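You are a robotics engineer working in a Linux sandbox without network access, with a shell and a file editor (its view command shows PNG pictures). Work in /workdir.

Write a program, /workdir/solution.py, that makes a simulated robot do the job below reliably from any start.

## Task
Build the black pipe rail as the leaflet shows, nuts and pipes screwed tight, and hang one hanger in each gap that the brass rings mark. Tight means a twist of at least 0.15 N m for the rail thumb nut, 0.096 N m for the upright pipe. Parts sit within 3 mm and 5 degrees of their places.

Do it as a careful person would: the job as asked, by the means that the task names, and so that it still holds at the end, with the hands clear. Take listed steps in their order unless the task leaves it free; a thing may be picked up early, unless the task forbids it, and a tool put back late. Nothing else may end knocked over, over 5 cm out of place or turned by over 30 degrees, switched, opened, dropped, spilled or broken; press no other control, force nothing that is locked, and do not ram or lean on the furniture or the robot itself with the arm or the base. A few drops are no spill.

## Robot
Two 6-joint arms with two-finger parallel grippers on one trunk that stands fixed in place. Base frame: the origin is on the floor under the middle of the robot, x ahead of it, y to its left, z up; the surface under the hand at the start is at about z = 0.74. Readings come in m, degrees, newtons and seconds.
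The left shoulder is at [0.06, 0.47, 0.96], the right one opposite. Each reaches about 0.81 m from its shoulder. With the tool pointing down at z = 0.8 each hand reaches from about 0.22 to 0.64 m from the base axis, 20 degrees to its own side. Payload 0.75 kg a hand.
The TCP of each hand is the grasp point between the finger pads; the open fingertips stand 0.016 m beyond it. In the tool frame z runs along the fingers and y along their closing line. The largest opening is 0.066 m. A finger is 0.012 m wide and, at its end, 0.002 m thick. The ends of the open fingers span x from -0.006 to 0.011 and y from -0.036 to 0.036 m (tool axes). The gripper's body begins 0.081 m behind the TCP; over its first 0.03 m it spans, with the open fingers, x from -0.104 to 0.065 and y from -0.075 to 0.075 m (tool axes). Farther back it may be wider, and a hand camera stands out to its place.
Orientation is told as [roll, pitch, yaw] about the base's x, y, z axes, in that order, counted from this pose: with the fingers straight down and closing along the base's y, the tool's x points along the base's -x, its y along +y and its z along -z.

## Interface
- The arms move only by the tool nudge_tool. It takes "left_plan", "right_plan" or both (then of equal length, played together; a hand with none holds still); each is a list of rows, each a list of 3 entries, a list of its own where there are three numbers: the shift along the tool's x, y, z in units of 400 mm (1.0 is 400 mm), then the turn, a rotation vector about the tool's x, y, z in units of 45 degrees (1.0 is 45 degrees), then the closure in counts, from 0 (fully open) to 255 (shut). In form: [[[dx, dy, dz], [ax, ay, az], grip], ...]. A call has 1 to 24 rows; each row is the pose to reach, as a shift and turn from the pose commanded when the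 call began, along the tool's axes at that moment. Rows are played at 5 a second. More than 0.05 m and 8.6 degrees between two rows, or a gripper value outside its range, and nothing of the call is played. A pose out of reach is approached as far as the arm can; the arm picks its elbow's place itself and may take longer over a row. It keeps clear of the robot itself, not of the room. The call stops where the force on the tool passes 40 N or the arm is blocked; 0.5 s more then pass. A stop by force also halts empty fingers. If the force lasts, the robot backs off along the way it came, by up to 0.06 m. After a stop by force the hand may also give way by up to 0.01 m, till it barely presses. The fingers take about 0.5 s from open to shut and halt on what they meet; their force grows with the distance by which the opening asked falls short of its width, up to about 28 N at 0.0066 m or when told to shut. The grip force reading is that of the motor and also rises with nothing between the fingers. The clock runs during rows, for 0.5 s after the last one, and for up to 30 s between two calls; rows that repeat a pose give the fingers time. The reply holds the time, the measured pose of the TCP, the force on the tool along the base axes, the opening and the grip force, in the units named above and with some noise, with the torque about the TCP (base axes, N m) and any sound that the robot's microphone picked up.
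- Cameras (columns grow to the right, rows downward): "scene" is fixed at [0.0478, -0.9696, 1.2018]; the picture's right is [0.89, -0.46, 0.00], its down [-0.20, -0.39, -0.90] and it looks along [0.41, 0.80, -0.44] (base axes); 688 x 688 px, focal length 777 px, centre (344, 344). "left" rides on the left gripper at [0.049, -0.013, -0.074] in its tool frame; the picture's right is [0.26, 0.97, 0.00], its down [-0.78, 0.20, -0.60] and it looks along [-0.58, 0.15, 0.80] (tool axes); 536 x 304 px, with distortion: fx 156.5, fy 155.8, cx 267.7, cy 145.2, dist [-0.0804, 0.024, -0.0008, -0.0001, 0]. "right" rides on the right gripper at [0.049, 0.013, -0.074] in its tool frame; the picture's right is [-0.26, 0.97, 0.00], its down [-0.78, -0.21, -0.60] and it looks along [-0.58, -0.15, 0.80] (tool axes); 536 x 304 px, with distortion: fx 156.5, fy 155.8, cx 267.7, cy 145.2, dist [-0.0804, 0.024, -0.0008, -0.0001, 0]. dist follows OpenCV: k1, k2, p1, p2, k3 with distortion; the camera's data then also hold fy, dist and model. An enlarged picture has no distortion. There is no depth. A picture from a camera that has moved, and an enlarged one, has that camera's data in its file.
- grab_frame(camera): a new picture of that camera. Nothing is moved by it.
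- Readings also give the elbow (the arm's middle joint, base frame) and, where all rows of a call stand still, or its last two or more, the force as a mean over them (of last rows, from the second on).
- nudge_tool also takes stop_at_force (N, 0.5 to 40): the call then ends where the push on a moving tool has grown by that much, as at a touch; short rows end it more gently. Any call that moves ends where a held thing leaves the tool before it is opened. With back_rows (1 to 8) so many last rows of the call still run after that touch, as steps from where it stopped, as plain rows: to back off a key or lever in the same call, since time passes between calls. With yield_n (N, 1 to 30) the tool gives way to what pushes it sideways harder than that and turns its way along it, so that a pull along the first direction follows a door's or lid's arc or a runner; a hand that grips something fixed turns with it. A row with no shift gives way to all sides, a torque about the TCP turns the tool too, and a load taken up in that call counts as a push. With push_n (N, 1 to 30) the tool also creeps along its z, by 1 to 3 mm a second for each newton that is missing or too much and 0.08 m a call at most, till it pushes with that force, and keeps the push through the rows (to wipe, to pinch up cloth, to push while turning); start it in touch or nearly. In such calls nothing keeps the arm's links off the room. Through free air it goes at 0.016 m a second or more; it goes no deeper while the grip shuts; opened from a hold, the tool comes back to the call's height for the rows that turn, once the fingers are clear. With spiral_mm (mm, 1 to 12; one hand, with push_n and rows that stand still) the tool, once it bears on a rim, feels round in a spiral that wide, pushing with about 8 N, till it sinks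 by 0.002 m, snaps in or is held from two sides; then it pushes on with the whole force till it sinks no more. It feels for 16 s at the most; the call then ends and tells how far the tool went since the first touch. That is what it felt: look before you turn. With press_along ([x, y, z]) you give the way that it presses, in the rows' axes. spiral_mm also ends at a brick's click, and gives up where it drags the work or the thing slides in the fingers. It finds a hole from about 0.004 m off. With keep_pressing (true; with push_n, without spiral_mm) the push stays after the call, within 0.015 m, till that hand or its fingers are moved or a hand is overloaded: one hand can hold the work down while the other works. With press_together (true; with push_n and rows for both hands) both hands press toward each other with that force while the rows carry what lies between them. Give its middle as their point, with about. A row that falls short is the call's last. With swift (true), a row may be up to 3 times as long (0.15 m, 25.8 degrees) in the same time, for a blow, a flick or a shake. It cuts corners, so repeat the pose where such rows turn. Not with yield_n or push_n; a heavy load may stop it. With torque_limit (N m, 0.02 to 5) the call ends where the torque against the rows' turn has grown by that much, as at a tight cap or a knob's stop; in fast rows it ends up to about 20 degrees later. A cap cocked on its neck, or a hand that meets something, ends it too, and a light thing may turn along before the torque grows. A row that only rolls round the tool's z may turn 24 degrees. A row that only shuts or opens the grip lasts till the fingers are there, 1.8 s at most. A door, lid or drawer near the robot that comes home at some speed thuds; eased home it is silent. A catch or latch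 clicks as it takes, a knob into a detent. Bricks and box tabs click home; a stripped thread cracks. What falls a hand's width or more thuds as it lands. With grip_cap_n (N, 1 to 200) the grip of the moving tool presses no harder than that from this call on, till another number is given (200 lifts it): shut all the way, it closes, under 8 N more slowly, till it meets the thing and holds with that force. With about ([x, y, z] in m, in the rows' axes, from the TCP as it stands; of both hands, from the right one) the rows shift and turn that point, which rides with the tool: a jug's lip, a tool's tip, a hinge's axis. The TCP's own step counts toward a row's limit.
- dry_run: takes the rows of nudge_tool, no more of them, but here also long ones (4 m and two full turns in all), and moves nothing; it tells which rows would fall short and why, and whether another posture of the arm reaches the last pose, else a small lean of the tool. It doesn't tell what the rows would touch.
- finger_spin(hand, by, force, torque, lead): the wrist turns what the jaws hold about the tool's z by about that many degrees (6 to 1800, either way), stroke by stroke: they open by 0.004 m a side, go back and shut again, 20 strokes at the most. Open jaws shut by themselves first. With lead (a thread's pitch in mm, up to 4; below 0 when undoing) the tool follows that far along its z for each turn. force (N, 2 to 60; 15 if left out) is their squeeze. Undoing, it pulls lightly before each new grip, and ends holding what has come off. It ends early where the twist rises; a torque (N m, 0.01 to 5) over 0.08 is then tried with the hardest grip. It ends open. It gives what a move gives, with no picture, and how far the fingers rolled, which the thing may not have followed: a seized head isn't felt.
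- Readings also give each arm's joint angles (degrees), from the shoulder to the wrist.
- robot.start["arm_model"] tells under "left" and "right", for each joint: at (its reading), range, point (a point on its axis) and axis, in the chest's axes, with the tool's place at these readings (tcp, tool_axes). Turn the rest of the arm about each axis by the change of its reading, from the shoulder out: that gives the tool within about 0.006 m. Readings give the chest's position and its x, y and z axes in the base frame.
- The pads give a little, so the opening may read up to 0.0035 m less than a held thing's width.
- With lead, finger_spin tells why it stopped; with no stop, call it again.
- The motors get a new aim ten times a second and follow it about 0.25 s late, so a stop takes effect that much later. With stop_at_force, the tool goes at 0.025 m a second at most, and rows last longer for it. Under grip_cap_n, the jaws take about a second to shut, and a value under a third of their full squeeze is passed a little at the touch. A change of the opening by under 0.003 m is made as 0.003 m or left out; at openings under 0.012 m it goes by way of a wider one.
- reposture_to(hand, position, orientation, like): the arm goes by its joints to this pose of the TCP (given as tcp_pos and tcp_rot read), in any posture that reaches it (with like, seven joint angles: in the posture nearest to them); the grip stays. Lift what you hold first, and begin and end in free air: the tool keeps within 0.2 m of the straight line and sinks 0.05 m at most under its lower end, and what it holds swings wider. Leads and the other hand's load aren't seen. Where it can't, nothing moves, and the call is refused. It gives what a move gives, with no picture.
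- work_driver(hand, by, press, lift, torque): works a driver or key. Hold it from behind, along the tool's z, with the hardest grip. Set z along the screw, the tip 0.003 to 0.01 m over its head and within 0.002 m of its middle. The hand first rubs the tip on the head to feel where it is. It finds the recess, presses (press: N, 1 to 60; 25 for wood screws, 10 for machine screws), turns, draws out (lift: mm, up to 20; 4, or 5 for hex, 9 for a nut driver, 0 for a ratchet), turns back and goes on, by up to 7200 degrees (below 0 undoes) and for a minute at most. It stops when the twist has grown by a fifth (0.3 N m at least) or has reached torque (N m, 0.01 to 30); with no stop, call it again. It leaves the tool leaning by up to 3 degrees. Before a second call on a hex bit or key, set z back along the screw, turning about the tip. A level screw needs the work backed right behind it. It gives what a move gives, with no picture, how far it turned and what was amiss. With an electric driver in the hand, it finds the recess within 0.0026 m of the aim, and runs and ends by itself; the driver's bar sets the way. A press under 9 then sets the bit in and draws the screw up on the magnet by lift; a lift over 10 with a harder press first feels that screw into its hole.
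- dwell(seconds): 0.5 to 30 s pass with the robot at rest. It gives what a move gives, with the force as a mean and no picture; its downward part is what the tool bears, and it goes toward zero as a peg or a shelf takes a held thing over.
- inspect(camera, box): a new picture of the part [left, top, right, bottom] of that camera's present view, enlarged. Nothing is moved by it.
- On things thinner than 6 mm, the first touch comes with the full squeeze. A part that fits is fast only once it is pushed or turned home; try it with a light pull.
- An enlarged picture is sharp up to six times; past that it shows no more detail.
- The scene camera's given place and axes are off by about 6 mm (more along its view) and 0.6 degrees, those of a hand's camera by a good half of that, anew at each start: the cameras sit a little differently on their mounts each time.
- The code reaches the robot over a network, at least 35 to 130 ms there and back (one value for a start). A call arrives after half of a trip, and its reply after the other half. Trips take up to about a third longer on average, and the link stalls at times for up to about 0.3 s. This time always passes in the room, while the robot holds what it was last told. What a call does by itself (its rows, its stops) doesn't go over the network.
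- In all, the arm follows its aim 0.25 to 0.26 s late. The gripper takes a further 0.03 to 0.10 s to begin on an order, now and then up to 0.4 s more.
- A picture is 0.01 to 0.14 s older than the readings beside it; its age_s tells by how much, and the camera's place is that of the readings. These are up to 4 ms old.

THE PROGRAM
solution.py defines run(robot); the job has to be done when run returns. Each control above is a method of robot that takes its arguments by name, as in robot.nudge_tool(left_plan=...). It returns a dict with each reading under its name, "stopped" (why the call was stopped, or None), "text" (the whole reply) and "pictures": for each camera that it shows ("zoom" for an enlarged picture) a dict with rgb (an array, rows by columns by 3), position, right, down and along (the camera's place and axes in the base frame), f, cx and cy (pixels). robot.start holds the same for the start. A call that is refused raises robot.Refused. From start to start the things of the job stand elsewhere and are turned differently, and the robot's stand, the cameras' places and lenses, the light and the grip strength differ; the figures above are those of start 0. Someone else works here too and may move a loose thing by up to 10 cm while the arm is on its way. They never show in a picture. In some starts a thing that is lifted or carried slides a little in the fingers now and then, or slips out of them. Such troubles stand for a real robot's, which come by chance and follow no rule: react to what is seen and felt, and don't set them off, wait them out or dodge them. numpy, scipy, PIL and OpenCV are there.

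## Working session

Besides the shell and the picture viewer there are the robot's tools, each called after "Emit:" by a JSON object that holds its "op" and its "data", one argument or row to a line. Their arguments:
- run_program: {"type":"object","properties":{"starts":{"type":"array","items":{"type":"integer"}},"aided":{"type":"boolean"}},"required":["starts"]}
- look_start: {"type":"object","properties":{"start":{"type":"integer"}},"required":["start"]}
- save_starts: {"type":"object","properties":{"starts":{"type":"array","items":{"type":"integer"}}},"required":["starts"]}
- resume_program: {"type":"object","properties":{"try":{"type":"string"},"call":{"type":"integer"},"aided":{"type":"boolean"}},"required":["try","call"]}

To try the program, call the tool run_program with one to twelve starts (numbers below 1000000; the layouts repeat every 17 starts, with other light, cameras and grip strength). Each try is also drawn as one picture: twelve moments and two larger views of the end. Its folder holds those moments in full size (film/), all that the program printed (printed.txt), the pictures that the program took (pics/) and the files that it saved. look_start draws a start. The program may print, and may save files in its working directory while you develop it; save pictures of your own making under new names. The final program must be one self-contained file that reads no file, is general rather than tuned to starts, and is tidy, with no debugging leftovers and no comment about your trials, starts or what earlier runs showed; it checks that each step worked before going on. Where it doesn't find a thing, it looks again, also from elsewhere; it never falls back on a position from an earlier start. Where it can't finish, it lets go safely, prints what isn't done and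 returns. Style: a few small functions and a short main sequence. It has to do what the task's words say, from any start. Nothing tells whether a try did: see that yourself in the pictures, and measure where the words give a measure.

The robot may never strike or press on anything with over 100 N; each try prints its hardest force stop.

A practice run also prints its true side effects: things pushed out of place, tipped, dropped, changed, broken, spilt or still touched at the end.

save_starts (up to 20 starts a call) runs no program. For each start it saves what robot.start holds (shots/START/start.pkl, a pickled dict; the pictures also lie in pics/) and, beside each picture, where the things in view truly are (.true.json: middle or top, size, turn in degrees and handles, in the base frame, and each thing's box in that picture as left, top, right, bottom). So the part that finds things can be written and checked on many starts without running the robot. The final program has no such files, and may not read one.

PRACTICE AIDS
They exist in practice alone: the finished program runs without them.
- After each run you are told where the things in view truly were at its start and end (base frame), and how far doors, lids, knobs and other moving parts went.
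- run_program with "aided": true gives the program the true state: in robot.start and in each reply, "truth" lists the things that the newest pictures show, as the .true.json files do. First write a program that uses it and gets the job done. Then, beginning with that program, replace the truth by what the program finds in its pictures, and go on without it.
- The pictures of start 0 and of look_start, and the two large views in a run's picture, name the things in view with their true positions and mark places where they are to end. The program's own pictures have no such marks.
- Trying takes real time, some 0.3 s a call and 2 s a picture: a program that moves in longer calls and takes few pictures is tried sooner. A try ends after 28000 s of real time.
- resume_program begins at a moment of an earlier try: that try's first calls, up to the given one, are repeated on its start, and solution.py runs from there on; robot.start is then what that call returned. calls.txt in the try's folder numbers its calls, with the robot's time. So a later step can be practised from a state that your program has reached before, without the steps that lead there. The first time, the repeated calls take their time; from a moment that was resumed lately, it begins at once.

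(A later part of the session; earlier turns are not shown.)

```bash
cd /workdir; cat runs/003*/printed.txt; ls runs/003*/pics
```

```text
/workdir/runs/003_start0 ['.link', 'solution.py', 'printed.txt', 'pics'] True 2
inspect [0, 0, 536, 304] (306, 536, 3) 147.7 267.6 145.3 rt 0.35 ['stopped', 'text', '0.94 times; it has an f, cx and cy of its own', 'pictures']
inspect [116, 0, 420, 304] (306, 536, 3) 147.2 267.5 145.9 rt 0.27 ['stopped', 'text', '0.94 times; it has an f, cx and cy of its own', 'pictures']
step [   3.8  117.5 -134.5] 6 -> [0.3623, -0.2509, 0.9548] [0.1, -0.1, 0.0] [2.1, -0.1, 3.1] [35.9, 5.7, 0.0, 103.4, 0.1, 70.8, 35.8] None 1.9 rt 0.87 []
step [-2.3  0.9 -4.8] 1 -> [0.3606, -0.2499, 0.9493] [0.1, -0.3, -0.1] [0.6, -0.3, 3.5] [36.3, 5.9, 0.0, 104.3, -0.1, 69.6, 36.4] None 2.6 rt 0.38 []
step [-0.6 -0.1  0.7] 1 -> [0.3598, -0.2498, 0.9486] [0.0, -0.2, -0.1] [2.7, 1.0, 2.8] [36.4, 5.9, 0.0, 104.4, -0.1, 69.5, 36.5] None 3.4 rt 0.37 []
time: 3.4
left_tcp_pos: [0.3521, 0.0127, 0.9528]
left_tcp_rot: [1.0, 0.7, -0.3]
left_force: [3.7, -5.8, 1.0]
left_moment: [0.13, 0.02, 0.04]
left_finger_gap: 0.066
left_finger_force: 0.1
left_joint angles: [57.4, 42.8, 0.0, 44.8, 0.1, 93.7, 57.0]
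left_elbow: [0.193, 0.2621, 1.1399]
right_tcp_pos: [0.3598, -0.2498, 0.9486]
right_tcp_rot: [0.0, -0.2, -0.1]
right_force: [2.7, 1.0, 2.8]
right_moment: [0.03, 0.06, 0.1]
right_finger_gap: 0.066
right_finger_force: 0.2
right_joint angles: [36.4, 5.9, 0.0, 104.4, -0.1, 69.5, 36.5]
right_elbow: [0.1319, -0.4169, 1.2519]
right joints allow a turn about the tool's z of: [130.0, -210.0]
chest position: [-0.0001, 0.0003, 0.96]
chest axes: [[1.0, 0.0, 0.0], [0.0, 1.0, 0.0], [0.0, 0.0, 1.0]]
inspect [116, 0, 420, 304] (306, 536, 3) 147.2 267.5 145.9 rt 0.34 ['stopped', 'text', '0.94 times; it has an f, cx and cy of its own', 'pictures']
step [  49.4  -30.6 -108.8] 5 -> [0.4072, -0.2777, 0.8425] [-0.2, 0.2, -0.1] [0.4, -0.1, 1.7] [29.0, 19.8, 0.0, 107.0, -0.1, 53.4, 29.1] None 5.0 rt 0.88 []
step [ 2.8 -2.3 -2.5] 1 -> [0.4108, -0.2796, 0.839] [0.0, -0.2, 0.5] [0.3, 1.8, 2.6] [28.5, 20.3, 0.0, 107.0, -0.1, 52.5, 28.0] None 5.8 rt 0.54 []
step [-0.8 -0.4  1. ] 1 -> [0.411, -0.2797, 0.8388] [0.2, -0.2, 0.3] [-0.5, 0.7, 2.6] [28.4, 20.3, 0.0, 107.0, 0.2, 52.4, 27.9] None 6.6 rt 0.40 []
grab 0.3317112922668457
inspect [116, 0, 420, 304] (306, 536, 3) 147.2 267.5 145.9 rt 0.31 ['stopped', 'text', '0.94 times; it has an f, cx and cy of its own', 'pictures']
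inspect [200, 40, 330, 170] (306, 536, 3) 353.2 274.4 248.9 rt 0.24 ['stopped', 'text', '2.26 times; it has an f, cx and cy of its own', 'pictures']
step [ 0.5 -0.  -0. ] 1 -> [0.4105, -0.2801, 0.8386] [0.1, 0.0, 0.3] [-2.1, -0.9, 1.9] [28.4, 20.3, 0.0, 107.1, 0.2, 52.6, 27.9] None 7.5 rt 0.41 []
step [ 0.5 -0.   0. ] 1 -> [0.4105, -0.2802, 0.8385] [0.1, 0.0, 0.3] [-1.6, 0.2, 1.9] [28.3, 20.3, 0.0, 107.1, 0.2, 52.6, 27.9] None 8.3 rt 0.39 []
step [ 0.5 -0.  -0. ] 1 -> [0.4105, -0.2803, 0.8384] [0.1, 0.1, 0.3] [-1.1, 0.4, 1.3] [28.3, 20.3, 0.0, 107.1, 0.2, 52.6, 27.9] None 9.1 rt 0.42 []
step [ 0.5 -0.  -0. ] 1 -> [0.4111, -0.2816, 0.8384] [0.1, 0.1, 0.1] [-2.3, -0.8, 1.7] [28.2, 20.4, 0.0, 107.1, 0.2, 52.6, 27.9] None 9.8 rt 0.39 []
step [0.5 0.  0. ] 1 -> [0.4111, -0.2817, 0.8383] [0.1, 0.1, 0.1] [-3.0, 0.0, 1.7] [28.2, 20.4, 0.0, 107.1, 0.2, 52.6, 27.9] None 10.6 rt 0.39 []
step [ 0.5  0.  -0. ] 1 -> [0.4104, -0.2818, 0.837] [0.0, 0.3, 0.1] [-5.8, -1.0, 1.4] [28.2, 20.6, 0.0, 107.1, 0.2, 52.7, 27.8] None 11.3 rt 0.54 []
step [ 0.5 -0.  -0. ] 1 -> [0.4105, -0.2818, 0.837] [0.0, 0.3, 0.1] [-5.7, -1.8, 1.1] [28.2, 20.6, 0.0, 107.1, 0.2, 52.7, 27.8] None 12.1 rt 0.38 []
step [ 0.5  0.  -0. ] 1 -> [0.4101, -0.2822, 0.8369] [-0.1, 0.5, 0.2] [-6.9, -3.7, 2.0] [28.1, 20.6, 0.0, 107.0, 0.2, 52.9, 27.8] None 12.9 rt 0.38 []
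step [-0.5  0.  -0. ] 1 -> [0.4103, -0.2821, 0.8369] [-0.1, 0.4, 0.2] [-7.1, -2.9, 0.9] [28.1, 20.6, 0.0, 107.0, 0.2, 52.9, 27.8] None 13.6 rt 0.38 []
step [-0.5  0.  -0. ] 1 -> [0.4104, -0.2821, 0.837] [-0.1, 0.4, 0.1] [-3.6, -1.0, 0.9] [28.1, 20.6, 0.0, 107.0, 0.2, 52.9, 27.8] None 14.4 rt 0.38 []
step [-0.5  0.  -0. ] 1 -> [0.4105, -0.2821, 0.837] [-0.1, 0.4, 0.1] [-4.2, -1.7, 0.8] [28.1, 20.6, 0.0, 107.0, 0.2, 52.9, 27.8] None 15.1 rt 0.37 []
step [-0.5  0.   0. ] 1 -> [0.4106, -0.2821, 0.837] [0.0, 0.4, 0.1] [-0.3, 0.1, 1.2] [28.1, 20.6, 0.0, 106.9, 0.2, 52.8, 27.8] None 15.9 rt 0.38 []
step [-0.5  0.  -0. ] 1 -> [0.4105, -0.2821, 0.8369] [0.0, 0.4, 0.1] [0.2, 0.0, -0.1] [28.1, 20.6, 0.0, 107.0, 0.2, 52.8, 27.8] None 16.7 rt 0.52 []
step [-0.5  0.  -0. ] 1 -> [0.4107, -0.2821, 0.8369] [0.0, 0.4, 0.1] [1.9, 1.6, -0.1] [28.1, 20.6, 0.0, 107.0, 0.2, 52.8, 27.8] None 17.4 rt 0.38 []
step [-0.5  0.  -0. ] 1 -> [0.4107, -0.282, 0.8368] [0.0, 0.4, 0.1] [3.8, 1.5, 1.2] [28.1, 20.6, 0.0, 107.0, 0.2, 52.7, 27.8] None 18.2 rt 0.38 []
step [-0.5  0.  -0. ] 1 -> [0.4107, -0.282, 0.8368] [0.0, 0.4, 0.1] [3.4, 1.0, 0.6] [28.1, 20.6, 0.0, 107.0, 0.2, 52.7, 27.8] None 18.9 rt 0.38 []
step [-0.5 -0.  -0. ] 1 -> [0.4098, -0.2825, 0.8361] [-0.1, 0.4, 0.1] [4.0, 2.5, -0.5] [28.1, 20.6, 0.0, 107.2, 0.2, 52.6, 27.8] None 19.7 rt 0.39 []
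step [-0.5  0.   0. ] 1 -> [0.4097, -0.2826, 0.836] [-0.1, 0.5, 0.1] [3.3, 1.7, -0.3] [28.1, 20.6, 0.0, 107.2, 0.2, 52.6, 27.8] None 20.5 rt 0.40 []
step [-0.5 -0.   0. ] 1 -> [0.4096, -0.2826, 0.8359] [-0.1, 0.5, 0.1] [4.6, 2.0, -0.1] [28.1, 20.6, 0.0, 107.3, 0.2, 52.6, 27.8] None 21.2 rt 0.40 []
step [-0.5  0.  -0. ] 1 -> [0.4089, -0.2827, 0.8353] [0.0, 0.4, 0.1] [5.3, 2.9, 0.4] [28.1, 20.6, 0.0, 107.4, 0.2, 52.4, 27.8] None 22.0 rt 0.60 []
step [-0.   0.5  0. ] 1 -> [0.4088, -0.2828, 0.8353] [0.0, 0.4, 0.1] [4.4, 1.2, 0.2] [28.1, 20.6, 0.0, 107.4, 0.2, 52.4, 27.8] None 22.8 rt 0.38 []
step [-0.   0.5 -0. ] 1 -> [0.4087, -0.2828, 0.8352] [-0.1, 0.5, 0.1] [3.5, 0.9, 0.7] [28.1, 20.6, 0.0, 107.4, 0.2, 52.4, 27.8] None 23.5 rt 0.38 []
step [ 0.   0.5 -0. ] 1 -> [0.4086, -0.2828, 0.8352] [-0.1, 0.5, 0.1] [3.1, 1.3, -0.2] [28.1, 20.6, 0.0, 107.5, 0.2, 52.4, 27.8] None 24.3 rt 0.38 []
step [ 0.   0.5 -0. ] 1 -> [0.4085, -0.2828, 0.8351] [-0.1, 0.5, 0.1] [3.1, 1.2, -0.4] [28.1, 20.6, 0.0, 107.5, 0.2, 52.4, 27.8] None 25.1 rt 0.38 []
step [ 0.   0.5 -0. ] 1 -> [0.4084, -0.2828, 0.8351] [-0.1, 0.5, 0.1] [3.8, 0.9, 0.1] [28.1, 20.6, 0.0, 107.5, 0.2, 52.4, 27.8] None 25.8 rt 0.38 []
step [ 0.   0.5 -0. ] 1 -> [0.4084, -0.2825, 0.8349] [-0.1, 0.5, 0.1] [1.7, 0.0, -0.5] [28.2, 20.6, 0.0, 107.5, 0.2, 52.4, 27.9] None 26.6 rt 0.38 []
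step [ 0.   0.5 -0. ] 1 -> [0.4081, -0.2817, 0.835] [-0.1, 0.5, 0.1] [-0.3, -2.0, 0.9] [28.3, 20.6, 0.0, 107.5, 0.2, 52.4, 28.0] None 27.3 rt 0.52 []
step [ 0.   0.5 -0. ] 1 -> [0.4076, -0.2807, 0.835] [-0.1, 0.5, 0.1] [-1.7, -0.6, 0.9] [28.5, 20.6, 0.0, 107.5, 0.2, 52.4, 28.2] None 28.1 rt 0.39 []
step [-0.  -0.5  0. ] 1 -> [0.4076, -0.2806, 0.835] [-0.1, 0.5, 0.1] [0.2, -1.5, 0.1] [28.5, 20.6, 0.0, 107.5, 0.2, 52.4, 28.2] None 28.9 rt 0.39 []
step [-0.  -0.5  0. ] 1 -> [0.4076, -0.2806, 0.835] [-0.1, 0.5, 0.1] [-0.8, -1.5, -0.1] [28.5, 20.6, 0.0, 107.5, 0.2, 52.4, 28.2] None 29.6 rt 0.39 []
step [-0.  -0.5  0. ] 1 -> [0.4076, -0.2805, 0.835] [-0.1, 0.5, 0.1] [0.6, -1.0, -0.1] [28.5, 20.6, 0.0, 107.5, 0.2, 52.4, 28.2] None 30.4 rt 0.39 []
step [-0.  -0.5  0. ] 1 -> [0.4075, -0.2805, 0.835] [-0.1, 0.5, 0.1] [0.6, 0.6, -0.6] [28.5, 20.6, 0.0, 107.5, 0.2, 52.4, 28.2] None 31.2 rt 0.39 []
step [-0.  -0.5  0. ] 1 -> [0.4075, -0.2805, 0.835] [-0.1, 0.5, 0.1] [3.1, 1.9, 1.2] [28.5, 20.6, 0.0, 107.5, 0.2, 52.4, 28.2] None 31.9 rt 0.39 []
step [-0.  -0.5  0. ] 1 -> [0.4074, -0.2806, 0.8349] [-0.1, 0.5, 0.1] [2.3, 2.3, 0.3] [28.5, 20.6, 0.0, 107.5, 0.2, 52.4, 28.2] None 32.7 rt 0.54 []
step [-0.  -0.5  0. ] 1 -> [0.4074, -0.2806, 0.8349] [-0.1, 0.5, 0.1] [2.0, 1.5, 0.2] [28.5, 20.6, 0.0, 107.5, 0.2, 52.4, 28.2] None 33.4 rt 0.38 []
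step [-0.  -0.5  0. ] 1 -> [0.4074, -0.2807, 0.8349] [-0.1, 0.5, 0.1] [3.5, 2.5, -0.3] [28.5, 20.6, 0.0, 107.5, 0.2, 52.4, 28.2] None 34.2 rt 0.39 []
step [-0.  -0.5  0. ] 1 -> [0.4073, -0.2807, 0.8348] [-0.1, 0.5, 0.1] [4.4, 2.4, -0.3] [28.5, 20.6, 0.0, 107.5, 0.3, 52.4, 28.2] None 35.0 rt 0.38 []
step [-0.  -0.5  0. ] 1 -> [0.4074, -0.2811, 0.8348] [-0.1, 0.5, 0.1] [1.9, 2.0, -0.1] [28.4, 20.6, 0.0, 107.6, 0.3, 52.4, 28.1] None 35.8 rt 0.39 []
step [-0.  -0.5  0. ] 1 -> [0.4077, -0.2819, 0.8346] [-0.1, 0.5, 0.1] [4.6, 3.0, -1.2] [28.3, 20.6, 0.0, 107.6, 0.3, 52.4, 28.0] None 36.5 rt 0.39 []
step [ 0.  -0.5  0. ] 1 -> [0.4072, -0.2823, 0.834] [-0.1, 0.6, 0.1] [5.0, 3.9, -0.6] [28.3, 20.6, 0.0, 107.8, 0.3, 52.3, 27.9] None 37.3 rt 0.39 []
step [0. 0. 1.] 1 -> [0.4069, -0.283, 0.8338] [-0.1, 0.6, 0.1] [4.0, 2.9, -1.5] [28.2, 20.6, 0.0, 107.8, 0.3, 52.3, 27.9] None 38.0 rt 0.56 []
step [0. 0. 1.] 1 -> [0.4065, -0.2832, 0.8339] [-0.2, 0.8, 0.1] [3.0, 2.5, -2.3] [28.2, 20.6, 0.0, 107.8, 0.3, 52.5, 27.9] None 38.8 rt 0.38 []
step [0. 0. 1.] 1 -> [0.4061, -0.2837, 0.8341] [-0.3, 0.9, 0.1] [2.6, 1.8, -3.0] [28.2, 20.6, 0.0, 107.8, 0.3, 52.6, 27.9] None 39.6 rt 0.38 []
step [0. 0. 1.] 1 -> [0.4056, -0.284, 0.8342] [-0.4, 1.1, 0.1] [2.9, 2.5, -4.8] [28.2, 20.6, 0.0, 107.8, 0.3, 52.8, 27.9] None 40.3 rt 0.38 []
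step [ 0. -0.  1.] 1 -> [0.4052, -0.284, 0.8346] [-0.4, 1.1, 0.1] [4.1, 4.5, -3.4] [28.2, 20.5, 0.0, 107.8, 0.3, 52.9, 27.9] None 41.1 rt 0.38 []
step [ 0. -0.  1.] 1 -> [0.4052, -0.2842, 0.8354] [-0.4, 1.1, 0.1] [4.7, 3.4, -4.1] [28.2, 20.4, 0.0, 107.8, 0.3, 53.0, 27.9] None 41.9 rt 0.39 []
step [ 0. -0.  1.] 1 -> [0.4053, -0.2844, 0.8362] [-0.4, 1.1, 0.1] [4.3, 3.3, -3.0] [28.2, 20.3, 0.0, 107.8, 0.3, 53.1, 27.9] None 42.6 rt 0.39 []
step [0. 0. 1.] 1 -> [0.4047, -0.2844, 0.8368] [-0.4, 1.2, 0.1] [1.9, 2.3, -3.9] [28.2, 20.2, 0.0, 107.8, 0.3, 53.3, 27.9] None 43.4 rt 0.53 []
step [-0. -0. -1.] 1 -> [0.4046, -0.2845, 0.8369] [-0.4, 1.2, 0.1] [2.2, 1.9, -2.8] [28.2, 20.2, 0.0, 107.8, 0.3, 53.4, 27.9] None 44.1 rt 0.39 []
step [ 0.  0. -1.] 1 -> [0.4048, -0.2844, 0.837] [-0.4, 1.1, 0.1] [1.7, 1.5, -2.4] [28.2, 20.1, 0.0, 107.8, 0.3, 53.3, 27.9] None 44.9 rt 0.39 []
step [-0.  0. -1.] 1 -> [0.4049, -0.2844, 0.8371] [-0.4, 1.1, 0.1] [2.3, 2.6, -2.0] [28.2, 20.1, 0.0, 107.8, 0.3, 53.3, 27.9] None 45.7 rt 0.38 []
step [ 0.  0. -1.] 1 -> [0.4064, -0.2839, 0.837] [-0.2, 0.8, 0.1] [2.4, 1.5, -0.9] [28.2, 20.1, 0.0, 107.8, 0.3, 53.0, 27.8] None 46.4 rt 0.37 []
step [ 0.  0. -1.] 1 -> [0.4064, -0.2839, 0.837] [-0.2, 0.8, 0.1] [2.5, 3.4, -1.7] [28.2, 20.1, 0.0, 107.8, 0.3, 52.9, 27.8] None 47.2 rt 0.39 []
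step [ 0.  0. -1.] 1 -> [0.4069, -0.2835, 0.8369] [-0.1, 0.6, 0.1] [2.1, 2.2, 0.0] [28.2, 20.1, 0.0, 107.8, 0.3, 52.6, 27.8] None 48.0 rt 0.39 []
step [ 0.  0. -1.] 1 -> [0.4072, -0.2834, 0.8369] [0.0, 0.4, 0.1] [0.8, 1.1, 1.5] [28.1, 20.1, 0.0, 107.8, 0.3, 52.5, 27.8] None 48.7 rt 0.55 []
step [ 0.  0. -1.] 1 -> [0.408, -0.2833, 0.8369] [0.1, 0.3, 0.1] [3.0, 2.2, 1.2] [28.1, 20.1, 0.0, 107.8, 0.3, 52.3, 27.8] None 49.5 rt 0.42 []
step [ 0.  0. -1.] 1 -> [0.4084, -0.2831, 0.8368] [0.1, 0.1, 0.1] [2.5, 1.6, 2.0] [28.1, 20.1, 0.0, 107.8, 0.3, 52.1, 27.8] None 50.3 rt 0.51 []
step [ 0.  0. -1.] 1 -> [0.4086, -0.2828, 0.8369] [0.2, 0.0, 0.1] [-0.5, 1.1, 2.6] [28.1, 20.1, 0.0, 107.9, 0.3, 52.0, 27.8] None 51.0 rt 0.48 []
step [-0. -0. -1.] 1 -> [0.4087, -0.2828, 0.8357] [0.2, 0.1, 0.1] [0.0, 1.2, 2.8] [28.1, 20.3, 0.0, 107.9, 0.3, 51.9, 27.8] None 51.8 rt 0.46 []
step [ 0.  0. -1.] 1 -> [0.4084, -0.283, 0.8353] [0.2, 0.0, 0.1] [2.3, 1.5, 2.0] [28.1, 20.3, 0.0, 108.0, 0.3, 51.7, 27.8] None 52.5 rt 0.46 []
step [0. 0. 0.] 1 -> [0.4084, -0.2828, 0.8345] [0.3, 0.0, -0.1] [0.5, 1.5, 2.7] [28.1, 20.3, 0.0, 108.1, 0.3, 51.5, 27.9] None 54.1 rt 0.92 []
inspect [116, 0, 420, 304] (306, 536, 3) 147.2 267.5 145.9 rt 0.47 ['stopped', 'text', '0.94 times; it has an f, cx and cy of its own', 'pictures']
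inspect [200, 100, 330, 230] (306, 536, 3) 355.8 274.4 105.2 rt 0.29 ['stopped', 'text', '2.27 times; it has an f, cx and cy of its own', 'pictures']
right hand would fall short: row 3, 4 (row 3: the arm would meet the other arm; short by 0.099 m and 0.0 degrees; no clear posture reaches the last pose from here)
000_left.json
000_left.png
000_right.json
000_right.png
000_scene.json
000_scene.png
001_zoom.json
001_zoom.png
002_zoom.json
002_zoom.png
006_zoom.json
006_zoom.png
011_right.json
011_right.png
012_zoom.json
012_zoom.png
013_zoom.json
013_zoom.png
084_zoom.json
084_zoom.png
085_zoom.json
085_zoom.png
086_zoom.json
086_zoom.png
```

```bash
cd /workdir; cat > tmp/mont.py <<'EOF'
import sys, cv2, numpy as np
# usage: mont.py out cols scale files...
out,cols,sc=sys.argv[1],int(sys.argv[2]),float(sys.argv[3]); fs=sys.argv[4:]
ims=[cv2.imread(f) for f in fs]
ims=[cv2.resize(i,None,fx=sc,fy=sc,interpolation=cv2.INTER_CUBIC if sc>1 else cv2.INTER_AREA) for i in ims]
H=max(i.shape[0] for i in ims); W=max(i.shape[1] for i in ims)
rows=(len(ims)+cols-1)//cols
M=np.zeros((rows*H,cols*W,3),np.uint8)
for k,(i,f) in enumerate(zip(ims,fs)):
    y,x=(k//cols)*H,(k%cols)*W
    M[y:y+i.shape[0],x:x+i.shape[1]]=i
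    cv2.putText(M,f.split('/')[-1][:-4],(x+4,y+14),0,0.5,(0,255,255),1)
cv2.imwrite(out,M)
EOF
P=runs/003_start0/pics; python3 tmp/mont.py tmp/a.png 2 1.5 $P/001_zoom.png $P/006_zoom.png $P/011_right.png $P/013_zoom.png $P/084_zoom.png $P/085_zoom.png; cat $P/013_zoom.json
```

```text
{"position": [0.361, -0.2674, 0.9134], "right": [0.2513, 0.9679, 0.0053], "down": [0.7749, -0.2045, 0.5981], "along": [0.58, -0.1462, -0.8014], "f": 353.2, "cx": 274.4, "cy": 248.9, "age_s": 0.029}
```

View /workdir/tmp/a.png

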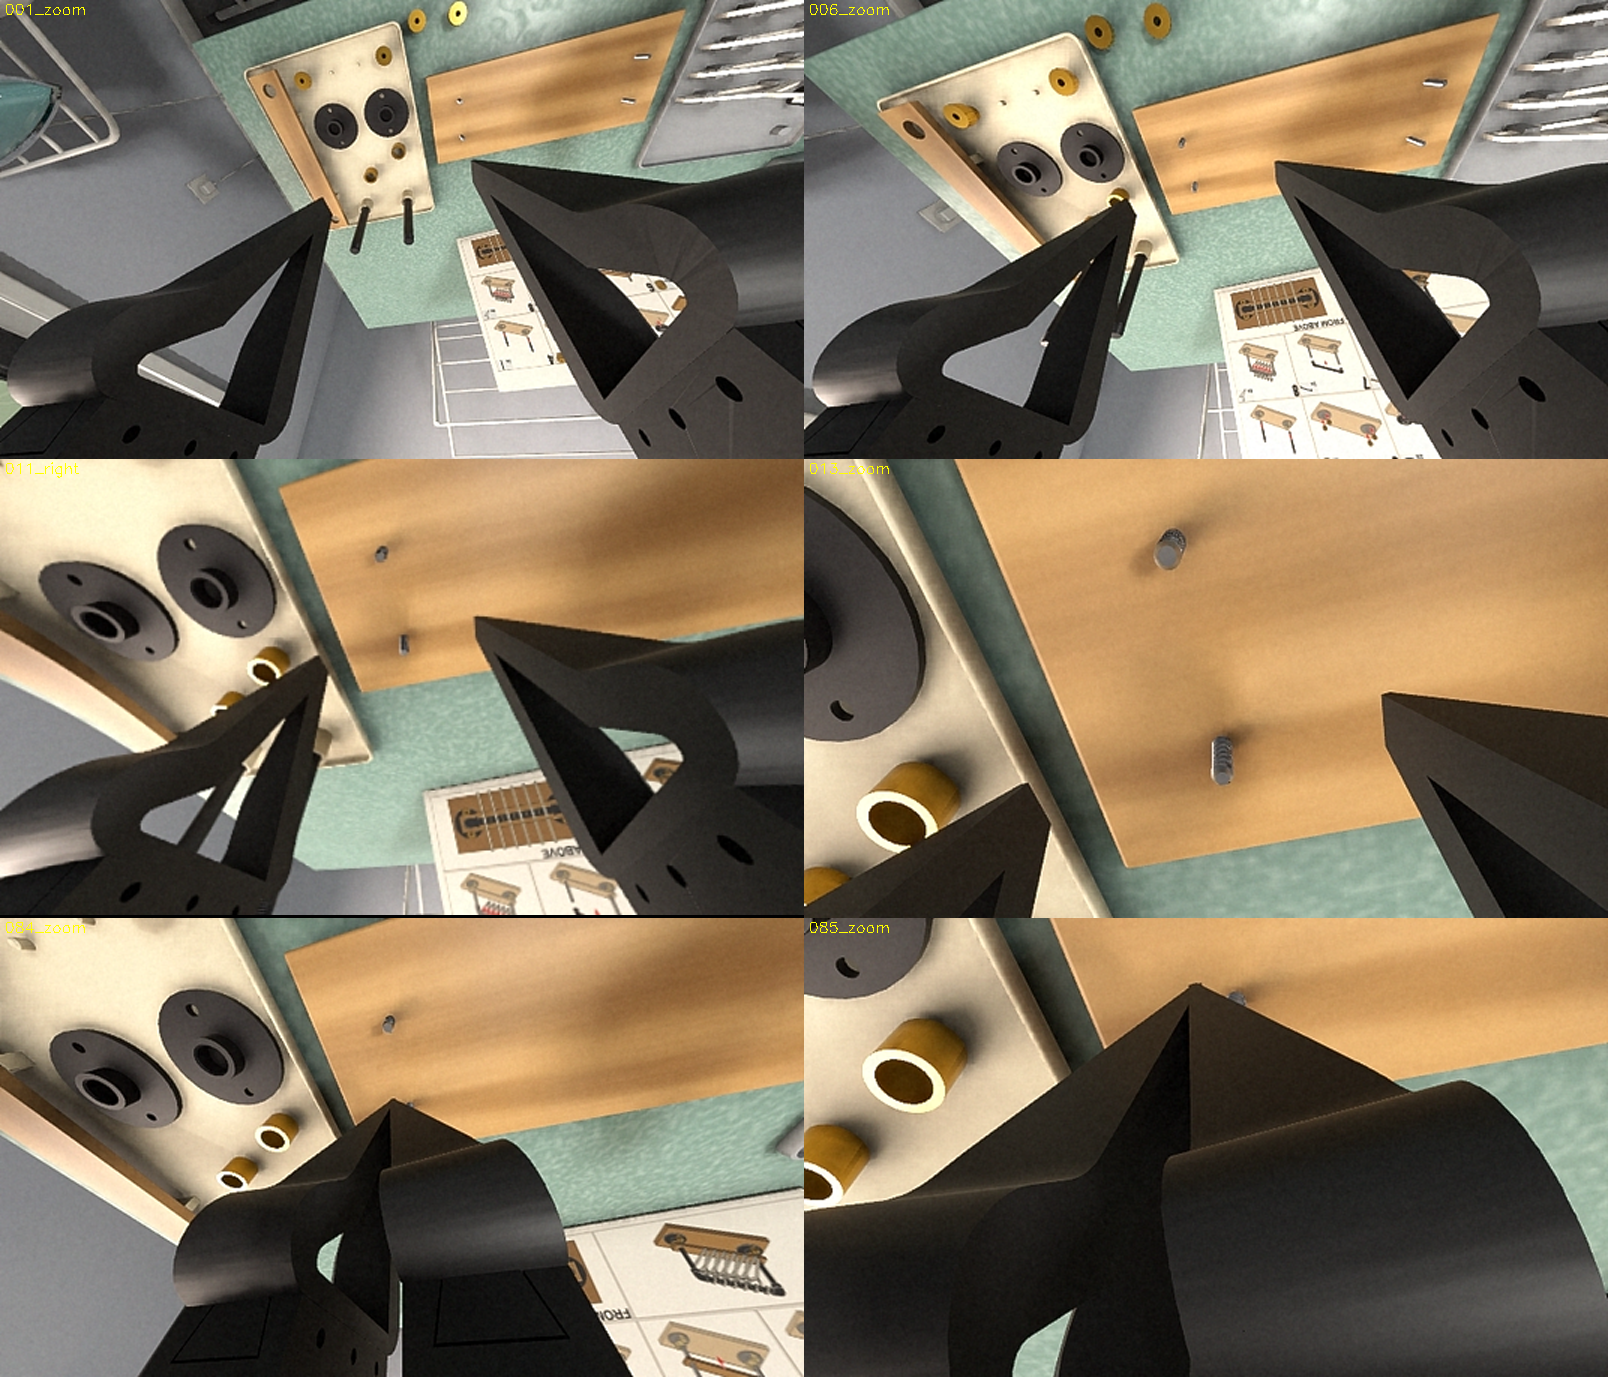

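View /workdir/runs/003_start0/pics/086_zoom.png

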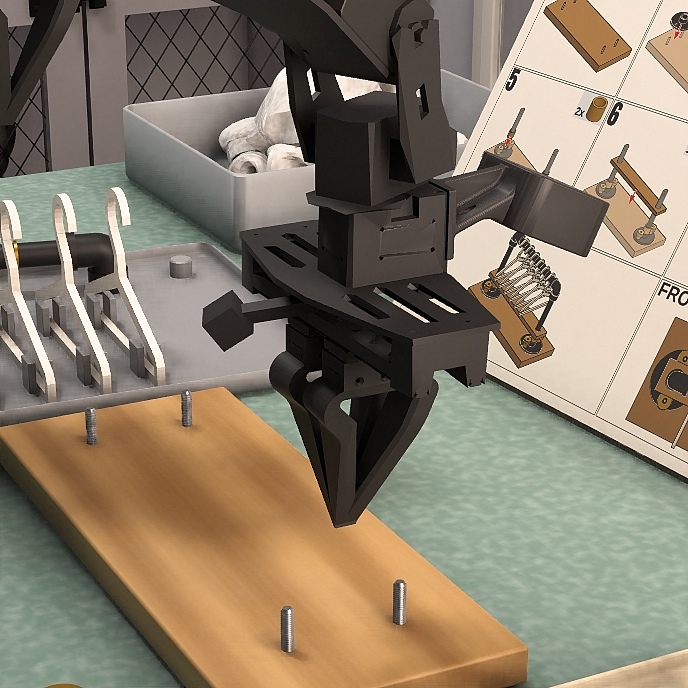

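```bash
cd /workdir; mkdir -p dev; cat > dev/rec.py <<'EOF'
"""dev helper: wraps the robot, keeps a log of all calls (no pixels) in log.pkl"""
import pickle, numpy as np
class Rec:
    def __init__(s,robot):
        s._r=robot; s.log=[]; s.start=robot.start; s.Refused=robot.Refused; s.tag=None
        s._add('start',{},robot.start)
    def _add(s,name,kw,r):
        e={k:v for k,v in r.items() if k!='pictures'}
        e['pictures']={c:dict(p) for c,p in r.get('pictures',{}).items()}
        s.log.append((name,kw,e,s.tag))
    def __getattr__(s,name):
        f=getattr(s._r,name)
        def g(**kw):
            r=f(**kw); s._add(name,kw,r); return r
        return g
    def save(s): pickle.dump(s.log,open('log.pkl','wb'))
EOF
cat > solution.py <<'EOF'
import sys; sys.path.insert(0,'/workdir/dev')
import numpy as np, cv2
from rec import Rec
from scipy.spatial.transform import Rotation as Rot
R0=np.diag([-1.,1,-1])
def rot(rpy): return Rot.from_euler('xyz',rpy,degrees=True).as_matrix()@R0
def run(robot):
    robot=Rec(robot)
    base=[t for t in robot.start['truth'] if t['name']=='oak base'][0]
    c=np.array(base['centre']); a=np.radians(base['yaw']); u=np.array([np.cos(a),np.sin(a),0])
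    rng=np.random.default_rng(1)
    robot.reposture_to(hand='left',position=[0.3,0.3,1.05],orientation=[0,0,0])
    def shots(side):
        z=robot.inspect(camera=side,box=[0,0,536,304])['pictures']['zoom']
        for e in (c+0.125*u,c-0.125*u):
            d=e-z['position']; Z=d@z['along']
            if Z<0.03: continue
            x,y=267.7+156.5*(d@z['right'])/Z,145.2+156.5*(d@z['down'])/Z
            h=min(max(156.5*0.11/np.linalg.norm(d),30),100)
            if 20<x<516 and 0<y<280:
                robot.inspect(camera=side,box=[int(max(x-h,0)),int(max(y-h,0)),int(min(x+h,536)),int(min(y+h,304))])
    k=0
    while k<44:
        p=[rng.uniform(0.27,0.55),rng.uniform(-0.45,0.0),rng.uniform(0.85,1.05)]
        if p[1]<-0.27: p[2]=max(p[2],0.96)
        if np.hypot(p[0]-0.06,p[1]+0.47)>np.sqrt(0.595**2-(p[2]-0.76)**2): continue
        o=[0,0,rng.uniform(-110,110)] if k%4 else [rng.uniform(-20,20),rng.uniform(-20,20),rng.uniform(-60,60)]
        if p[0]>0.47 and p[1]>-0.3 and p[2]<0.93: continue
        try: r=robot.reposture_to(hand='right',position=p,orientation=o)
        except robot.Refused as e: print('refused',e); continue
        robot.tag=('cal',k); k+=1
        robot.dwell(seconds=0.5)
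        shots('right'); robot.tag=None
    robot.save()
EOF
```

```text
(no output)
```

Emit:
{"op": "run_program", "data": {
  "starts": [0,4,13],
  "aided": true
}}

```text
start 0: the program ran to its end; ended at 130 s after 192 calls; force stops 0; side effects: none; picture: runs/004_start0/film.png
truly, at the start (base frame, m): oak base middle [0.408, -0.157, 0.761], turned -91.0 degrees; pipe flange middle [0.372, -0.4, 0.752], turned -90.0 degrees; brass collar middle [0.436, -0.395, 0.754], turned 93.0 degrees; pipe flange middle [0.372, -0.492, 0.752], turned -90.0 degrees; brass collar middle [0.47, -0.459, 0.754], turned -47.0 degrees; oak brace middle [0.42, -0.564, 0.763], turned 0.0 degrees; top rail middle [0.38, 0.282, 0.763], turned 164.0 degrees; small hanger middle [0.298, 0.15, 0.796], turned -4.0 degrees; small hanger middle [0.332, 0.148, 0.796], turned -4.0 degrees; small hanger middle [0.366, 0.146, 0.796], turned -4.0 degrees; small hanger middle [0.4, 0.143, 0.796], turned -4.0 degrees; small hanger middle [0.434, 0.141, 0.796], turned -4.0 degrees; small hanger middle [0.468, 0.138, 0.796], turned -4.0 degrees; rail thumb nut middle [0.295, -0.381, 0.754], turned -90.0 degrees; rail thumb nut middle [0.275, -0.273, 0.75], turned 144.0 degrees; upright pipe middle [0.535, -0.4, 0.819], turned -90.0 degrees
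truly, at the end (base frame, m): oak base middle [0.408, -0.157, 0.761], turned -91.0 degrees; pipe flange middle [0.372, -0.4, 0.752], turned -90.0 degrees; brass collar middle [0.436, -0.395, 0.754], turned 93.0 degrees; pipe flange middle [0.372, -0.492, 0.752], turned -90.0 degrees; brass collar middle [0.47, -0.459, 0.754], turned -47.0 degrees; oak brace middle [0.42, -0.564, 0.763], turned 0.0 degrees; top rail middle [0.38, 0.282, 0.763], turned 164.0 degrees; small hanger middle [0.298, 0.15, 0.796], turned -4.0 degrees; small hanger middle [0.332, 0.148, 0.796], turned -4.0 degrees; small hanger middle [0.366, 0.146, 0.796], turned -4.0 degrees; small hanger middle [0.4, 0.143, 0.796], turned -4.0 degrees; small hanger middle [0.434, 0.141, 0.796], turned -4.0 degrees; small hanger middle [0.468, 0.138, 0.796], turned -4.0 degrees; rail thumb nut middle [0.295, -0.381, 0.754], turned -90.0 degrees; rail thumb nut middle [0.275, -0.273, 0.75], turned 144.0 degrees; upright pipe middle [0.535, -0.4, 0.819], turned -90.0 degrees

start 4: the program ran to its end; ended at 138 s after 191 calls; force stops 0; side effects: none; picture: runs/004_start4/film.png
truly, at the start (base frame, m): oak base middle [0.476, -0.099, 0.761], turned -98.0 degrees; pipe flange middle [0.372, -0.35, 0.752], turned -90.0 degrees; brass collar middle [0.489, -0.36, 0.754], turned 63.0 degrees; pipe flange middle [0.372, -0.442, 0.752], turned -90.0 degrees; brass collar middle [0.437, -0.38, 0.754], turned -10.0 degrees; oak brace middle [0.42, -0.514, 0.763], turned 0.0 degrees; top rail middle [0.43, 0.327, 0.765], turned -2.0 degrees; small hanger middle [0.301, 0.214, 0.796], turned -2.0 degrees; small hanger middle [0.335, 0.213, 0.796], turned -2.0 degrees; small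 hanger middle [0.369, 0.212, 0.796], turned -2.0 degrees; small hanger middle [0.403, 0.21, 0.796], turned -2.0 degrees; small hanger middle [0.437, 0.209, 0.796], turned -2.0 degrees; small hanger middle [0.471, 0.208, 0.796], turned -2.0 degrees; rail thumb nut middle [0.295, -0.331, 0.754], turned -90.0 degrees; rail thumb nut middle [0.295, -0.374, 0.754], turned -90.0 degrees; upright pipe middle [0.535, -0.35, 0.819], turned -90.0 degrees
truly, at the end (base frame, m): oak base middle [0.476, -0.099, 0.761], turned -98.0 degrees; pipe flange middle [0.372, -0.35, 0.752], turned -90.0 degrees; brass collar middle [0.489, -0.36, 0.754], turned 63.0 degrees; pipe flange middle [0.372, -0.442, 0.752], turned -90.0 degrees; brass collar middle [0.437, -0.38, 0.754], turned -10.0 degrees; oak brace middle [0.42, -0.514, 0.763], turned 0.0 degrees; top rail middle [0.43, 0.327, 0.765], turned -2.0 degrees; small hanger middle [0.301, 0.214, 0.796], turned -2.0 degrees; small hanger middle [0.335, 0.213, 0.796], turned -2.0 degrees; small hanger middle [0.369, 0.212, 0.796], turned -2.0 degrees; small hanger middle [0.403, 0.21, 0.796], turned -2.0 degrees; small hanger middle [0.437, 0.209, 0.796], turned -2.0 degrees; small hanger middle [0.471, 0.208, 0.796], turned -2.0 degrees; rail thumb nut middle [0.295, -0.331, 0.754], turned -90.0 degrees; rail thumb nut middle [0.295, -0.374, 0.754], turned -90.0 degrees; upright pipe middle [0.535, -0.35, 0.819], turned -90.0 degrees

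start 13: the program ran to its end; ended at 130 s after 190 calls; force stops 0; side effects: none; picture: runs/004_start13/film.png
truly, at the start (base frame, m): oak base middle [0.406, -0.104, 0.761], turned -83.0 degrees; pipe flange middle [0.339, -0.354, 0.752], turned -90.0 degrees; brass collar middle [0.448, -0.352, 0.754], turned 39.0 degrees; pipe flange middle [0.338, -0.446, 0.752], turned -90.0 degrees; brass collar middle [0.413, -0.424, 0.754], turned 111.0 degrees; oak brace middle [0.386, -0.518, 0.763], turned 0.0 degrees; top rail middle [0.38, 0.319, 0.765], turned -2.0 degrees; small hanger middle [0.251, 0.206, 0.796], turned -2.0 degrees; small hanger middle [0.284, 0.204, 0.796], turned -2.0 degrees; small hanger middle [0.318, 0.203, 0.796], turned -2.0 degrees; small hanger middle [0.352, 0.202, 0.796], turned -2.0 degrees; small hanger middle [0.386, 0.201, 0.796], turned -2.0 degrees; small hanger middle [0.42, 0.2, 0.796], turned -2.0 degrees; rail thumb nut middle [0.262, -0.334, 0.754], turned -90.0 degrees; rail thumb nut middle [0.256, -0.288, 0.75], turned -163.0 degrees; upright pipe middle [0.502, -0.355, 0.819], turned -90.0 degrees
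truly, at the end (base frame, m): oak base middle [0.406, -0.104, 0.761], turned -83.0 degrees; pipe flange middle [0.339, -0.354, 0.752], turned -90.0 degrees; brass collar middle [0.448, -0.352, 0.754], turned 39.0 degrees; pipe flange middle [0.338, -0.446, 0.752], turned -90.0 degrees; brass collar middle [0.413, -0.424, 0.754], turned 111.0 degrees; oak brace middle [0.386, -0.518, 0.763], turned 0.0 degrees; top rail middle [0.38, 0.319, 0.765], turned -2.0 degrees; small hanger middle [0.251, 0.206, 0.796], turned -2.0 degrees; small hanger middle [0.284, 0.204, 0.796], turned -2.0 degrees; small hanger middle [0.318, 0.203, 0.796], turned -2.0 degrees; small hanger middle [0.352, 0.202, 0.796], turned -2.0 degrees; small hanger middle [0.386, 0.201, 0.796], turned -2.0 degrees; small hanger middle [0.42, 0.2, 0.796], turned -2.0 degrees; rail thumb nut middle [0.262, -0.334, 0.754], turned -90.0 degrees; rail thumb nut middle [0.256, -0.288, 0.75], turned -163.0 degrees; upright pipe middle [0.502, -0.355, 0.819], turned -90.0 degrees
```

```bash
cd /workdir; ls runs; du -sh runs; df -h . | tail -1
```

```text
002_start0
003_start0
004_start0
004_start13
004_start4
261M	runs
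/dev/vda        252G  1.7G   80G   3% /
```

```bash
cd /workdir; cat > dev/vis0.py <<'EOF'
import numpy as np, cv2, pickle
from scipy.spatial.transform import Rotation as Rot
R0=np.diag([-1.,1,-1])
def pose(p=(0,0,0),R=None,yaw=None):
    T=np.eye(4); T[:3,3]=p
    if R is not None: T[:3,:3]=R
    if yaw is not None: T[:3,:3]=Rot.from_euler('z',yaw,degrees=True).as_matrix()
    return T
inv=np.linalg.inv
def campose(p): 
    R=Rot.from_matrix(np.array([p['right'],p['down'],p['along']]).T).as_matrix()
    return pose(p['position'],R)
def tool(r,side='right'): return pose(r[side+'_tcp_pos'],Rot.from_euler('xyz',r[side+'_tcp_rot'],degrees=True).as_matrix()@R0)
def ap(T,P): return P@T[:3,:3].T+T[:3,3]
def proj(v,P): return P[:,:2]/P[:,2:]*v['f']+[v['cx']-0.5,v['cy']-0.5]
def twist(x): return pose(x[:3],Rot.from_rotvec(x[3:]).as_matrix())
def untwist(T): return np.r_[T[:3,3],Rot.from_matrix(T[:3,:3]).as_rotvec()]
def oak(rgb):
    I=rgb.astype(np.float32); return (I[...,0]-I[...,1])/(I.sum(2)+30)*3
def board_pts(n=60):
    L,W=0.17,0.07; t=np.linspace(-.96,.96,n); s=np.linspace(-.92,.92,n//2)
    P=np.r_[np.c_[t*L,t*0+W],np.c_[t*L,t*0-W],np.c_[s*0+L,s*W],np.c_[s*0-L,s*W]]
    N=np.r_[[[0,1]]*n,[[0,-1]]*n,[[1,0]]*(n//2),[[-1,0]]*(n//2)].astype(float)
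    return np.c_[P,P[:,0]*0],np.c_[N,N[:,0]*0]
def fit_board(views,T,H=0.018,ranges=(24,16,8,4,3,3),dbg=None):
    for v in views:
        if 'oak' not in v: v['oak']=oak(v['rgb'])
    P0,N=board_pts(120); Tg=np.cross([0,0,1],N)
    for R in ranges:
        eye=inv(T)[:3,3]; P=P0.copy()
        P[:,2]=np.where(((eye-P)*N).sum(1)>0,-H,0)
        A=[]
        for vi,v in enumerate(views):
            if R>8 and vi: continue
            Pc=ap(T,P); ok=Pc[:,2]>0.02
            uv=proj(v,Pc); t=proj(v,ap(T,P+1e-4*Tg))-uv; n=np.c_[t[:,1],-t[:,0]]; n/=np.linalg.norm(n,axis=1)[:,None]
            n*=np.sign((n*(proj(v,ap(T,P+1e-4*N))-uv)).sum(1))[:,None]
            h,w=v['oak'].shape; ok&=(uv[:,0]>4)&(uv[:,0]<w-5)&(uv[:,1]>4)&(uv[:,1]<h-5)
            if not ok.any(): continue
            uv,n,Pk=uv[ok],n[ok],P[ok]
            RR=R*(2 if vi else 1)
            d=np.arange(-RR-2,RR+2.01,0.5); g=(uv[:,None]+d[None,:,None]*n[:,None]).astype(np.float32)
            pr=cv2.remap(v['oak'],g[...,0],g[...,1],cv2.INTER_LINEAR,borderMode=cv2.BORDER_REPLICATE)
            lum=cv2.remap(v['rgb'].max(2),g[...,0],g[...,1],cv2.INTER_LINEAR,borderMode=cv2.BORDER_REPLICATE)
            pr=cv2.GaussianBlur(pr,(7,1),1.2)
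            G=pr[:,:-2]-pr[:,2:]; k=np.clip(G[:,2:-2].argmax(1)+2,1,G.shape[1]-2); i=np.arange(len(k))
            a,b,c=G[i,k-1],G[i,k],G[i,k+1]; off=d[k+1]+0.5*np.clip(0.5*(a-c)/(a-2*b+c-1e-9),-1,1)
            good=(b>0.025)&(pr[i,np.minimum(k+7,len(d)-1)]<-0.02)&(lum[i,np.minimum(k+7,len(d)-1)]>45)
            A.append((v,Pk[good],(uv+off[:,None]*n)[good],n[good]))
        def res(T): return np.concatenate([((proj(v,ap(T,P))-q)*n).sum(1) for v,P,q,n in A])
        for it in range(6):
            r=res(T); J=np.array([(res(T@twist(np.eye(6)[j]*1e-5))-r)/1e-5 for j in range(6)]).T
            w=1/(1+(r/(max(R/6,0.5)))**2)
            Hs=J.T@(J*w[:,None])+np.diag([1/0.02**2]*3+[1/0.1**2]*3)
            T=T@twist(-np.linalg.solve(Hs,J.T@(w*r)))
    r=res(T)
    return T,np.sqrt(np.diag(inv(Hs)))*0.5,np.median(abs(r)),(abs(r)<1).sum(),A
EOF
cat > dev/cal0.py <<'EOF'
from vis0 import *
import json,sys
np.set_printoptions(precision=2,suppress=True,linewidth=160)
for s in (0,4,13):
    log=pickle.load(open(f'/workdir/runs/004_start{s}/log.pkl','rb'))
    b=[t for t in log[0][2]['truth'] if t['name']=='oak base'][0]
    B=pose(b['centre'][:2]+[0.758],yaw=b['yaw'])
    G={}
    for n,kw,r,tag in log:
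        if tag: G.setdefault(tag,[]).append(r)
    out=[]
    for tag,rs in G.items():
        views=[r['pictures']['zoom'] for r in rs[1:]]
        C=campose(views[0])
        T,sd,med,n,A=fit_board(views,inv(C)@B)
        Ct=B@inv(T); H=tool(rs[0]); Ht=Ct@inv(C)@H
        e=np.r_[(Ht[:3,3]-H[:3,3])*1e3,np.degrees(Rot.from_matrix(Ht[:3,:3]@H[:3,:3].T).as_rotvec())]
        if s==0: print(tag[1],H[:3,3],np.array(rs[0]['right_tcp_rot']).round(),'err',e.round(1),'sd %.1f'%(sd[:3].max()*1e3),'%.2f'%med,n)
        out.append(dict(q=rs[0]['right_joint angles'],H=H,C=C,Ct=Ct,sd=sd,n=n,med=med,F=rs[0]['right_force']))
    pickle.dump((log[0][2]['arm_model'],out),open(f'/workdir/tmp/cal{s}.pkl','wb'))
EOF
cd dev; python3 cal0.py
```

```text
0 [ 0.41 -0.03  0.87] [16. -7. -9.] err [ -1.2 -20.8 -10.1  10.8  -1.1   0.4] sd 0.2 0.20 236
1 [ 0.5  -0.27  0.94] [  -2.   -2. -103.] err [  6.1  -0.3 -10.3   0.5   1.2   0.7] sd 0.4 0.16 350
2 [ 0.35 -0.25  0.87] [ -1.   1. -22.] err [ 0.3  4.  -5.7 -0.3  1.2  0.8] sd 0.3 0.17 286
3 [ 0.33 -0.33  0.99] [ -1.   0. -48.] err [ 1.5  2.6 -5.4  0.2  1.   0.9] sd 0.7 0.21 317
4 [ 0.3  -0.17  1.  ] [  3.  16. -56.] err [-3.5  6.4 -8.8 -0.4 -0.6  0.6] sd 0.1 0.28 443
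5 [ 0.41 -0.24  0.86] [ 0.  1. 31.] err [-0.9  1.4 -7.8 -0.7  0.7  0.9] sd 0.1 0.14 418
6 [ 0.41 -0.22  0.98] [ -2.  -1. -78.] err [ 4.9  2.1 -8.6 -0.   1.   0.9] sd 0.3 0.20 339
7 [ 0.32 -0.09  0.88] [ -0.  -0. -92.] err [ 5.4 -1.4 -8.   0.3  0.6  0.9] sd 10.0 0.20 213
8 [ 0.4  -0.33  0.95] [ 6. 10. 40.] err [   3.3   12.8 -237.2   -0.3   87.9    3.7] sd 2.2 0.29 238
9 [ 0.35 -0.35  0.97] [ 1.  1. 66.] err [-1.9  0.9 -6.  -1.1  0.7  0.8] sd 0.1 0.19 693
10 [ 0.54 -0.38  0.95] [ 1.  0. 87.] err [ 0.5 -0.1 -7.5 -0.9  0.8  1. ] sd 0.2 0.14 416
11 [ 0.39 -0.19  0.84] [-0.  2. 38.] err [ 0.1  0.6 -7.5 -0.7  1.1  0.9] sd 0.1 0.10 398
12 [ 0.45 -0.34  0.99] [-14.  14. -53.] err [ 3.7  2.7 -9.1  0.6  1.6  0.7] sd 0.9 0.20 280
13 [ 0.5  -0.37  0.95] [ -2.   1. -41.] err [-9.5 -5.5 -7.6  3.  -2.2  1. ] sd 10.0 0.08 44
14 [ 0.46 -0.37  0.95] [  -2.   -1. -109.] err [ 3.4  1.3 -7.5  0.3  0.4  0.9] sd 2.7 0.20 222
15 [ 0.34 -0.26  0.86] [-0.  2. 29.] err [14.7 18.5 20.  -3.9 11.1 -2.2] sd 0.5 0.19 334
16 [ 0.38 -0.13  0.97] [-4. 16. 16.] err [-0.5  0.1 -7.4 -0.2  1.   0.9] sd 0.1 0.16 584
17 [ 0.5  -0.3   0.94] [ -2.   0. -66.] err [ 3.3  2.8 -7.9  0.1  0.8  0.9] sd 0.4 0.24 262
18 [ 0.54 -0.34  0.95] [ -1.  -0. -94.] err [  7.    0.9 -13.1   0.4   1.7   0.9] sd 2.2 0.13 280
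19 [ 0.34 -0.11  0.98] [ -1.  -1. -81.] err [11.6  1.6 -5.8 -0.2  2.3  0.8] sd 2.2 0.18 241
20 [ 0.37 -0.26  0.97] [-2.  5. 41.] err [ 1.2  0.4 -7.4 -0.5  1.3  0.9] sd 0.2 0.17 542
21 [ 0.47 -0.29  0.95] [ -1.   1. -28.] err [ 2.2  3.2 -7.8 -0.1  1.2  0.9] sd 2.3 0.26 248
22 [ 0.3  -0.36  0.96] [ -1.   0. -41.] err [-13.5   1.8 -21.5   0.2  -3.7   1.1] sd 4.7 0.18 234
23 [ 0.36 -0.19  1.04] [ 0.  1. 60.] err [-1.2  1.2 -8.1 -1.1  0.6  0.9] sd 0.1 0.23 656
24 [ 0.29 -0.23  0.88] [-15.   2.  34.] err [-0.5  0.5 -8.3 -1.1  0.7  0.4] sd 0.1 0.13 425
25 [ 0.35 -0.11  0.95] [ -1.  -1. -76.] err [ 4.6 -0.1 -9.4 -0.2  0.6  0.8] sd 10.0 0.16 264
26 [ 0.3  -0.12  0.88] [ -2.   0. -24.] err [ 0.7 -0.  -6.7 -0.1  0.9  0.9] sd 0.3 0.17 359
27 [ 0.33 -0.08  0.92] [  1.   1. 104.] err [-0.1 -3.4 -8.7 -0.8  0.   1. ] sd 0.2 0.11 310
28 [ 0.44 -0.14  0.94] [-7. -2. 53.] err [ 1.1 -2.2 -8.4 -0.7  1.   0.8] sd 0.3 0.14 314
29 [ 0.33 -0.01  0.99] [ -1.  -0. -31.] err [-36.8  -2.  -45.5   0.1 -10.8   1.4] sd 4.5 0.24 460
30 [ 0.45 -0.28  0.95] [-1.  2.  1.] err [  0.1  -0.2 -10.6   0.3   0.8   1.1] sd 1.0 0.19 323
31 [ 0.28 -0.23  1.04] [ -1.  -0. -47.] err [ -4.1  -2.5 -10.4   0.6  -0.5   1.4] sd 0.6 0.19 348
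32 [ 0.55 -0.33  1.01] [ 4. 13. 15.] err [-0.5  6.6 -2.  -1.1  1.3  1. ] sd 1.9 0.16 280
33 [ 0.37 -0.11  0.84] [ -2.   1. -12.] err [ 0.6  0.2 -6.9 -0.3  1.1  0.9] sd 0.2 0.15 483
34 [ 0.37 -0.24  0.86] [ -2.  -0. -60.] err [ 3.3  2.  -7.9  0.1  0.9  0.8] sd 0.3 0.12 197
35 [ 0.42 -0.28  0.99] [-0.  2. 23.] err [ 0.5  2.6 -7.3 -0.6  1.2  1. ] sd 0.1 0.19 559
36 [ 0.35 -0.1   0.89] [-18.  20.   5.] err [ 33.9 -12.   17.3   0.   14.5   0.7] sd 0.3 0.18 531
37 [ 0.49 -0.21  0.95] [  -2.   -2. -102.] err [ 4.8  0.6 -8.6  0.2  0.7  0.8] sd 0.3 0.12 381
38 [ 0.32 -0.15  0.95] [ -1.  -1. -75.] err [ 3.8  6.  -7.9 -0.6  0.6  0.7] sd 0.6 0.17 233
39 [ 0.53 -0.38  0.95] [ -1.   0. -78.] err [ 1.6  4.8 -4.6  0.1 -0.   1.2] sd 5.2 0.12 84
40 [ 0.47 -0.32  0.95] [-20. -12. -37.] err [ 3.6 -1.1 -6.1  1.   2.1  0.4] sd 9.6 0.06 41
41 [ 0.42 -0.25  1.02] [ 2.  1. 99.] err [-0.2 -1.1 -7.9 -0.8  0.5  1. ] sd 0.1 0.18 685Traceback (most recent call last):
  File "/workdir/dev/cal0.py", line 15, in <module>
    T,sd,med,n,A=fit_board(views,inv(C)@B)
                 ~~~~~~~~~^^^^^^^^^^^^^^^^
  File "/workdir/dev/vis0.py", line 52, in fit_board
    r=res(T); J=np.array([(res(T@twist(np.eye(6)[j]*1e-5))-r)/1e-5 for j in range(6)]).T
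  File "/workdir/dev/vis0.py", line 50, in res
    def res(T): return np.concatenate([((proj(v,ap(T,P))-q)*n).sum(1) for v,P,q,n in A])
                       ~~~~~~~~~~~~~~^^^^^^^^^^^^^^^^^^^^^^^^^^^^^^^^^^^^^^^^^^^^^^^^^^^
ValueError: need at least one array to concatenate
```

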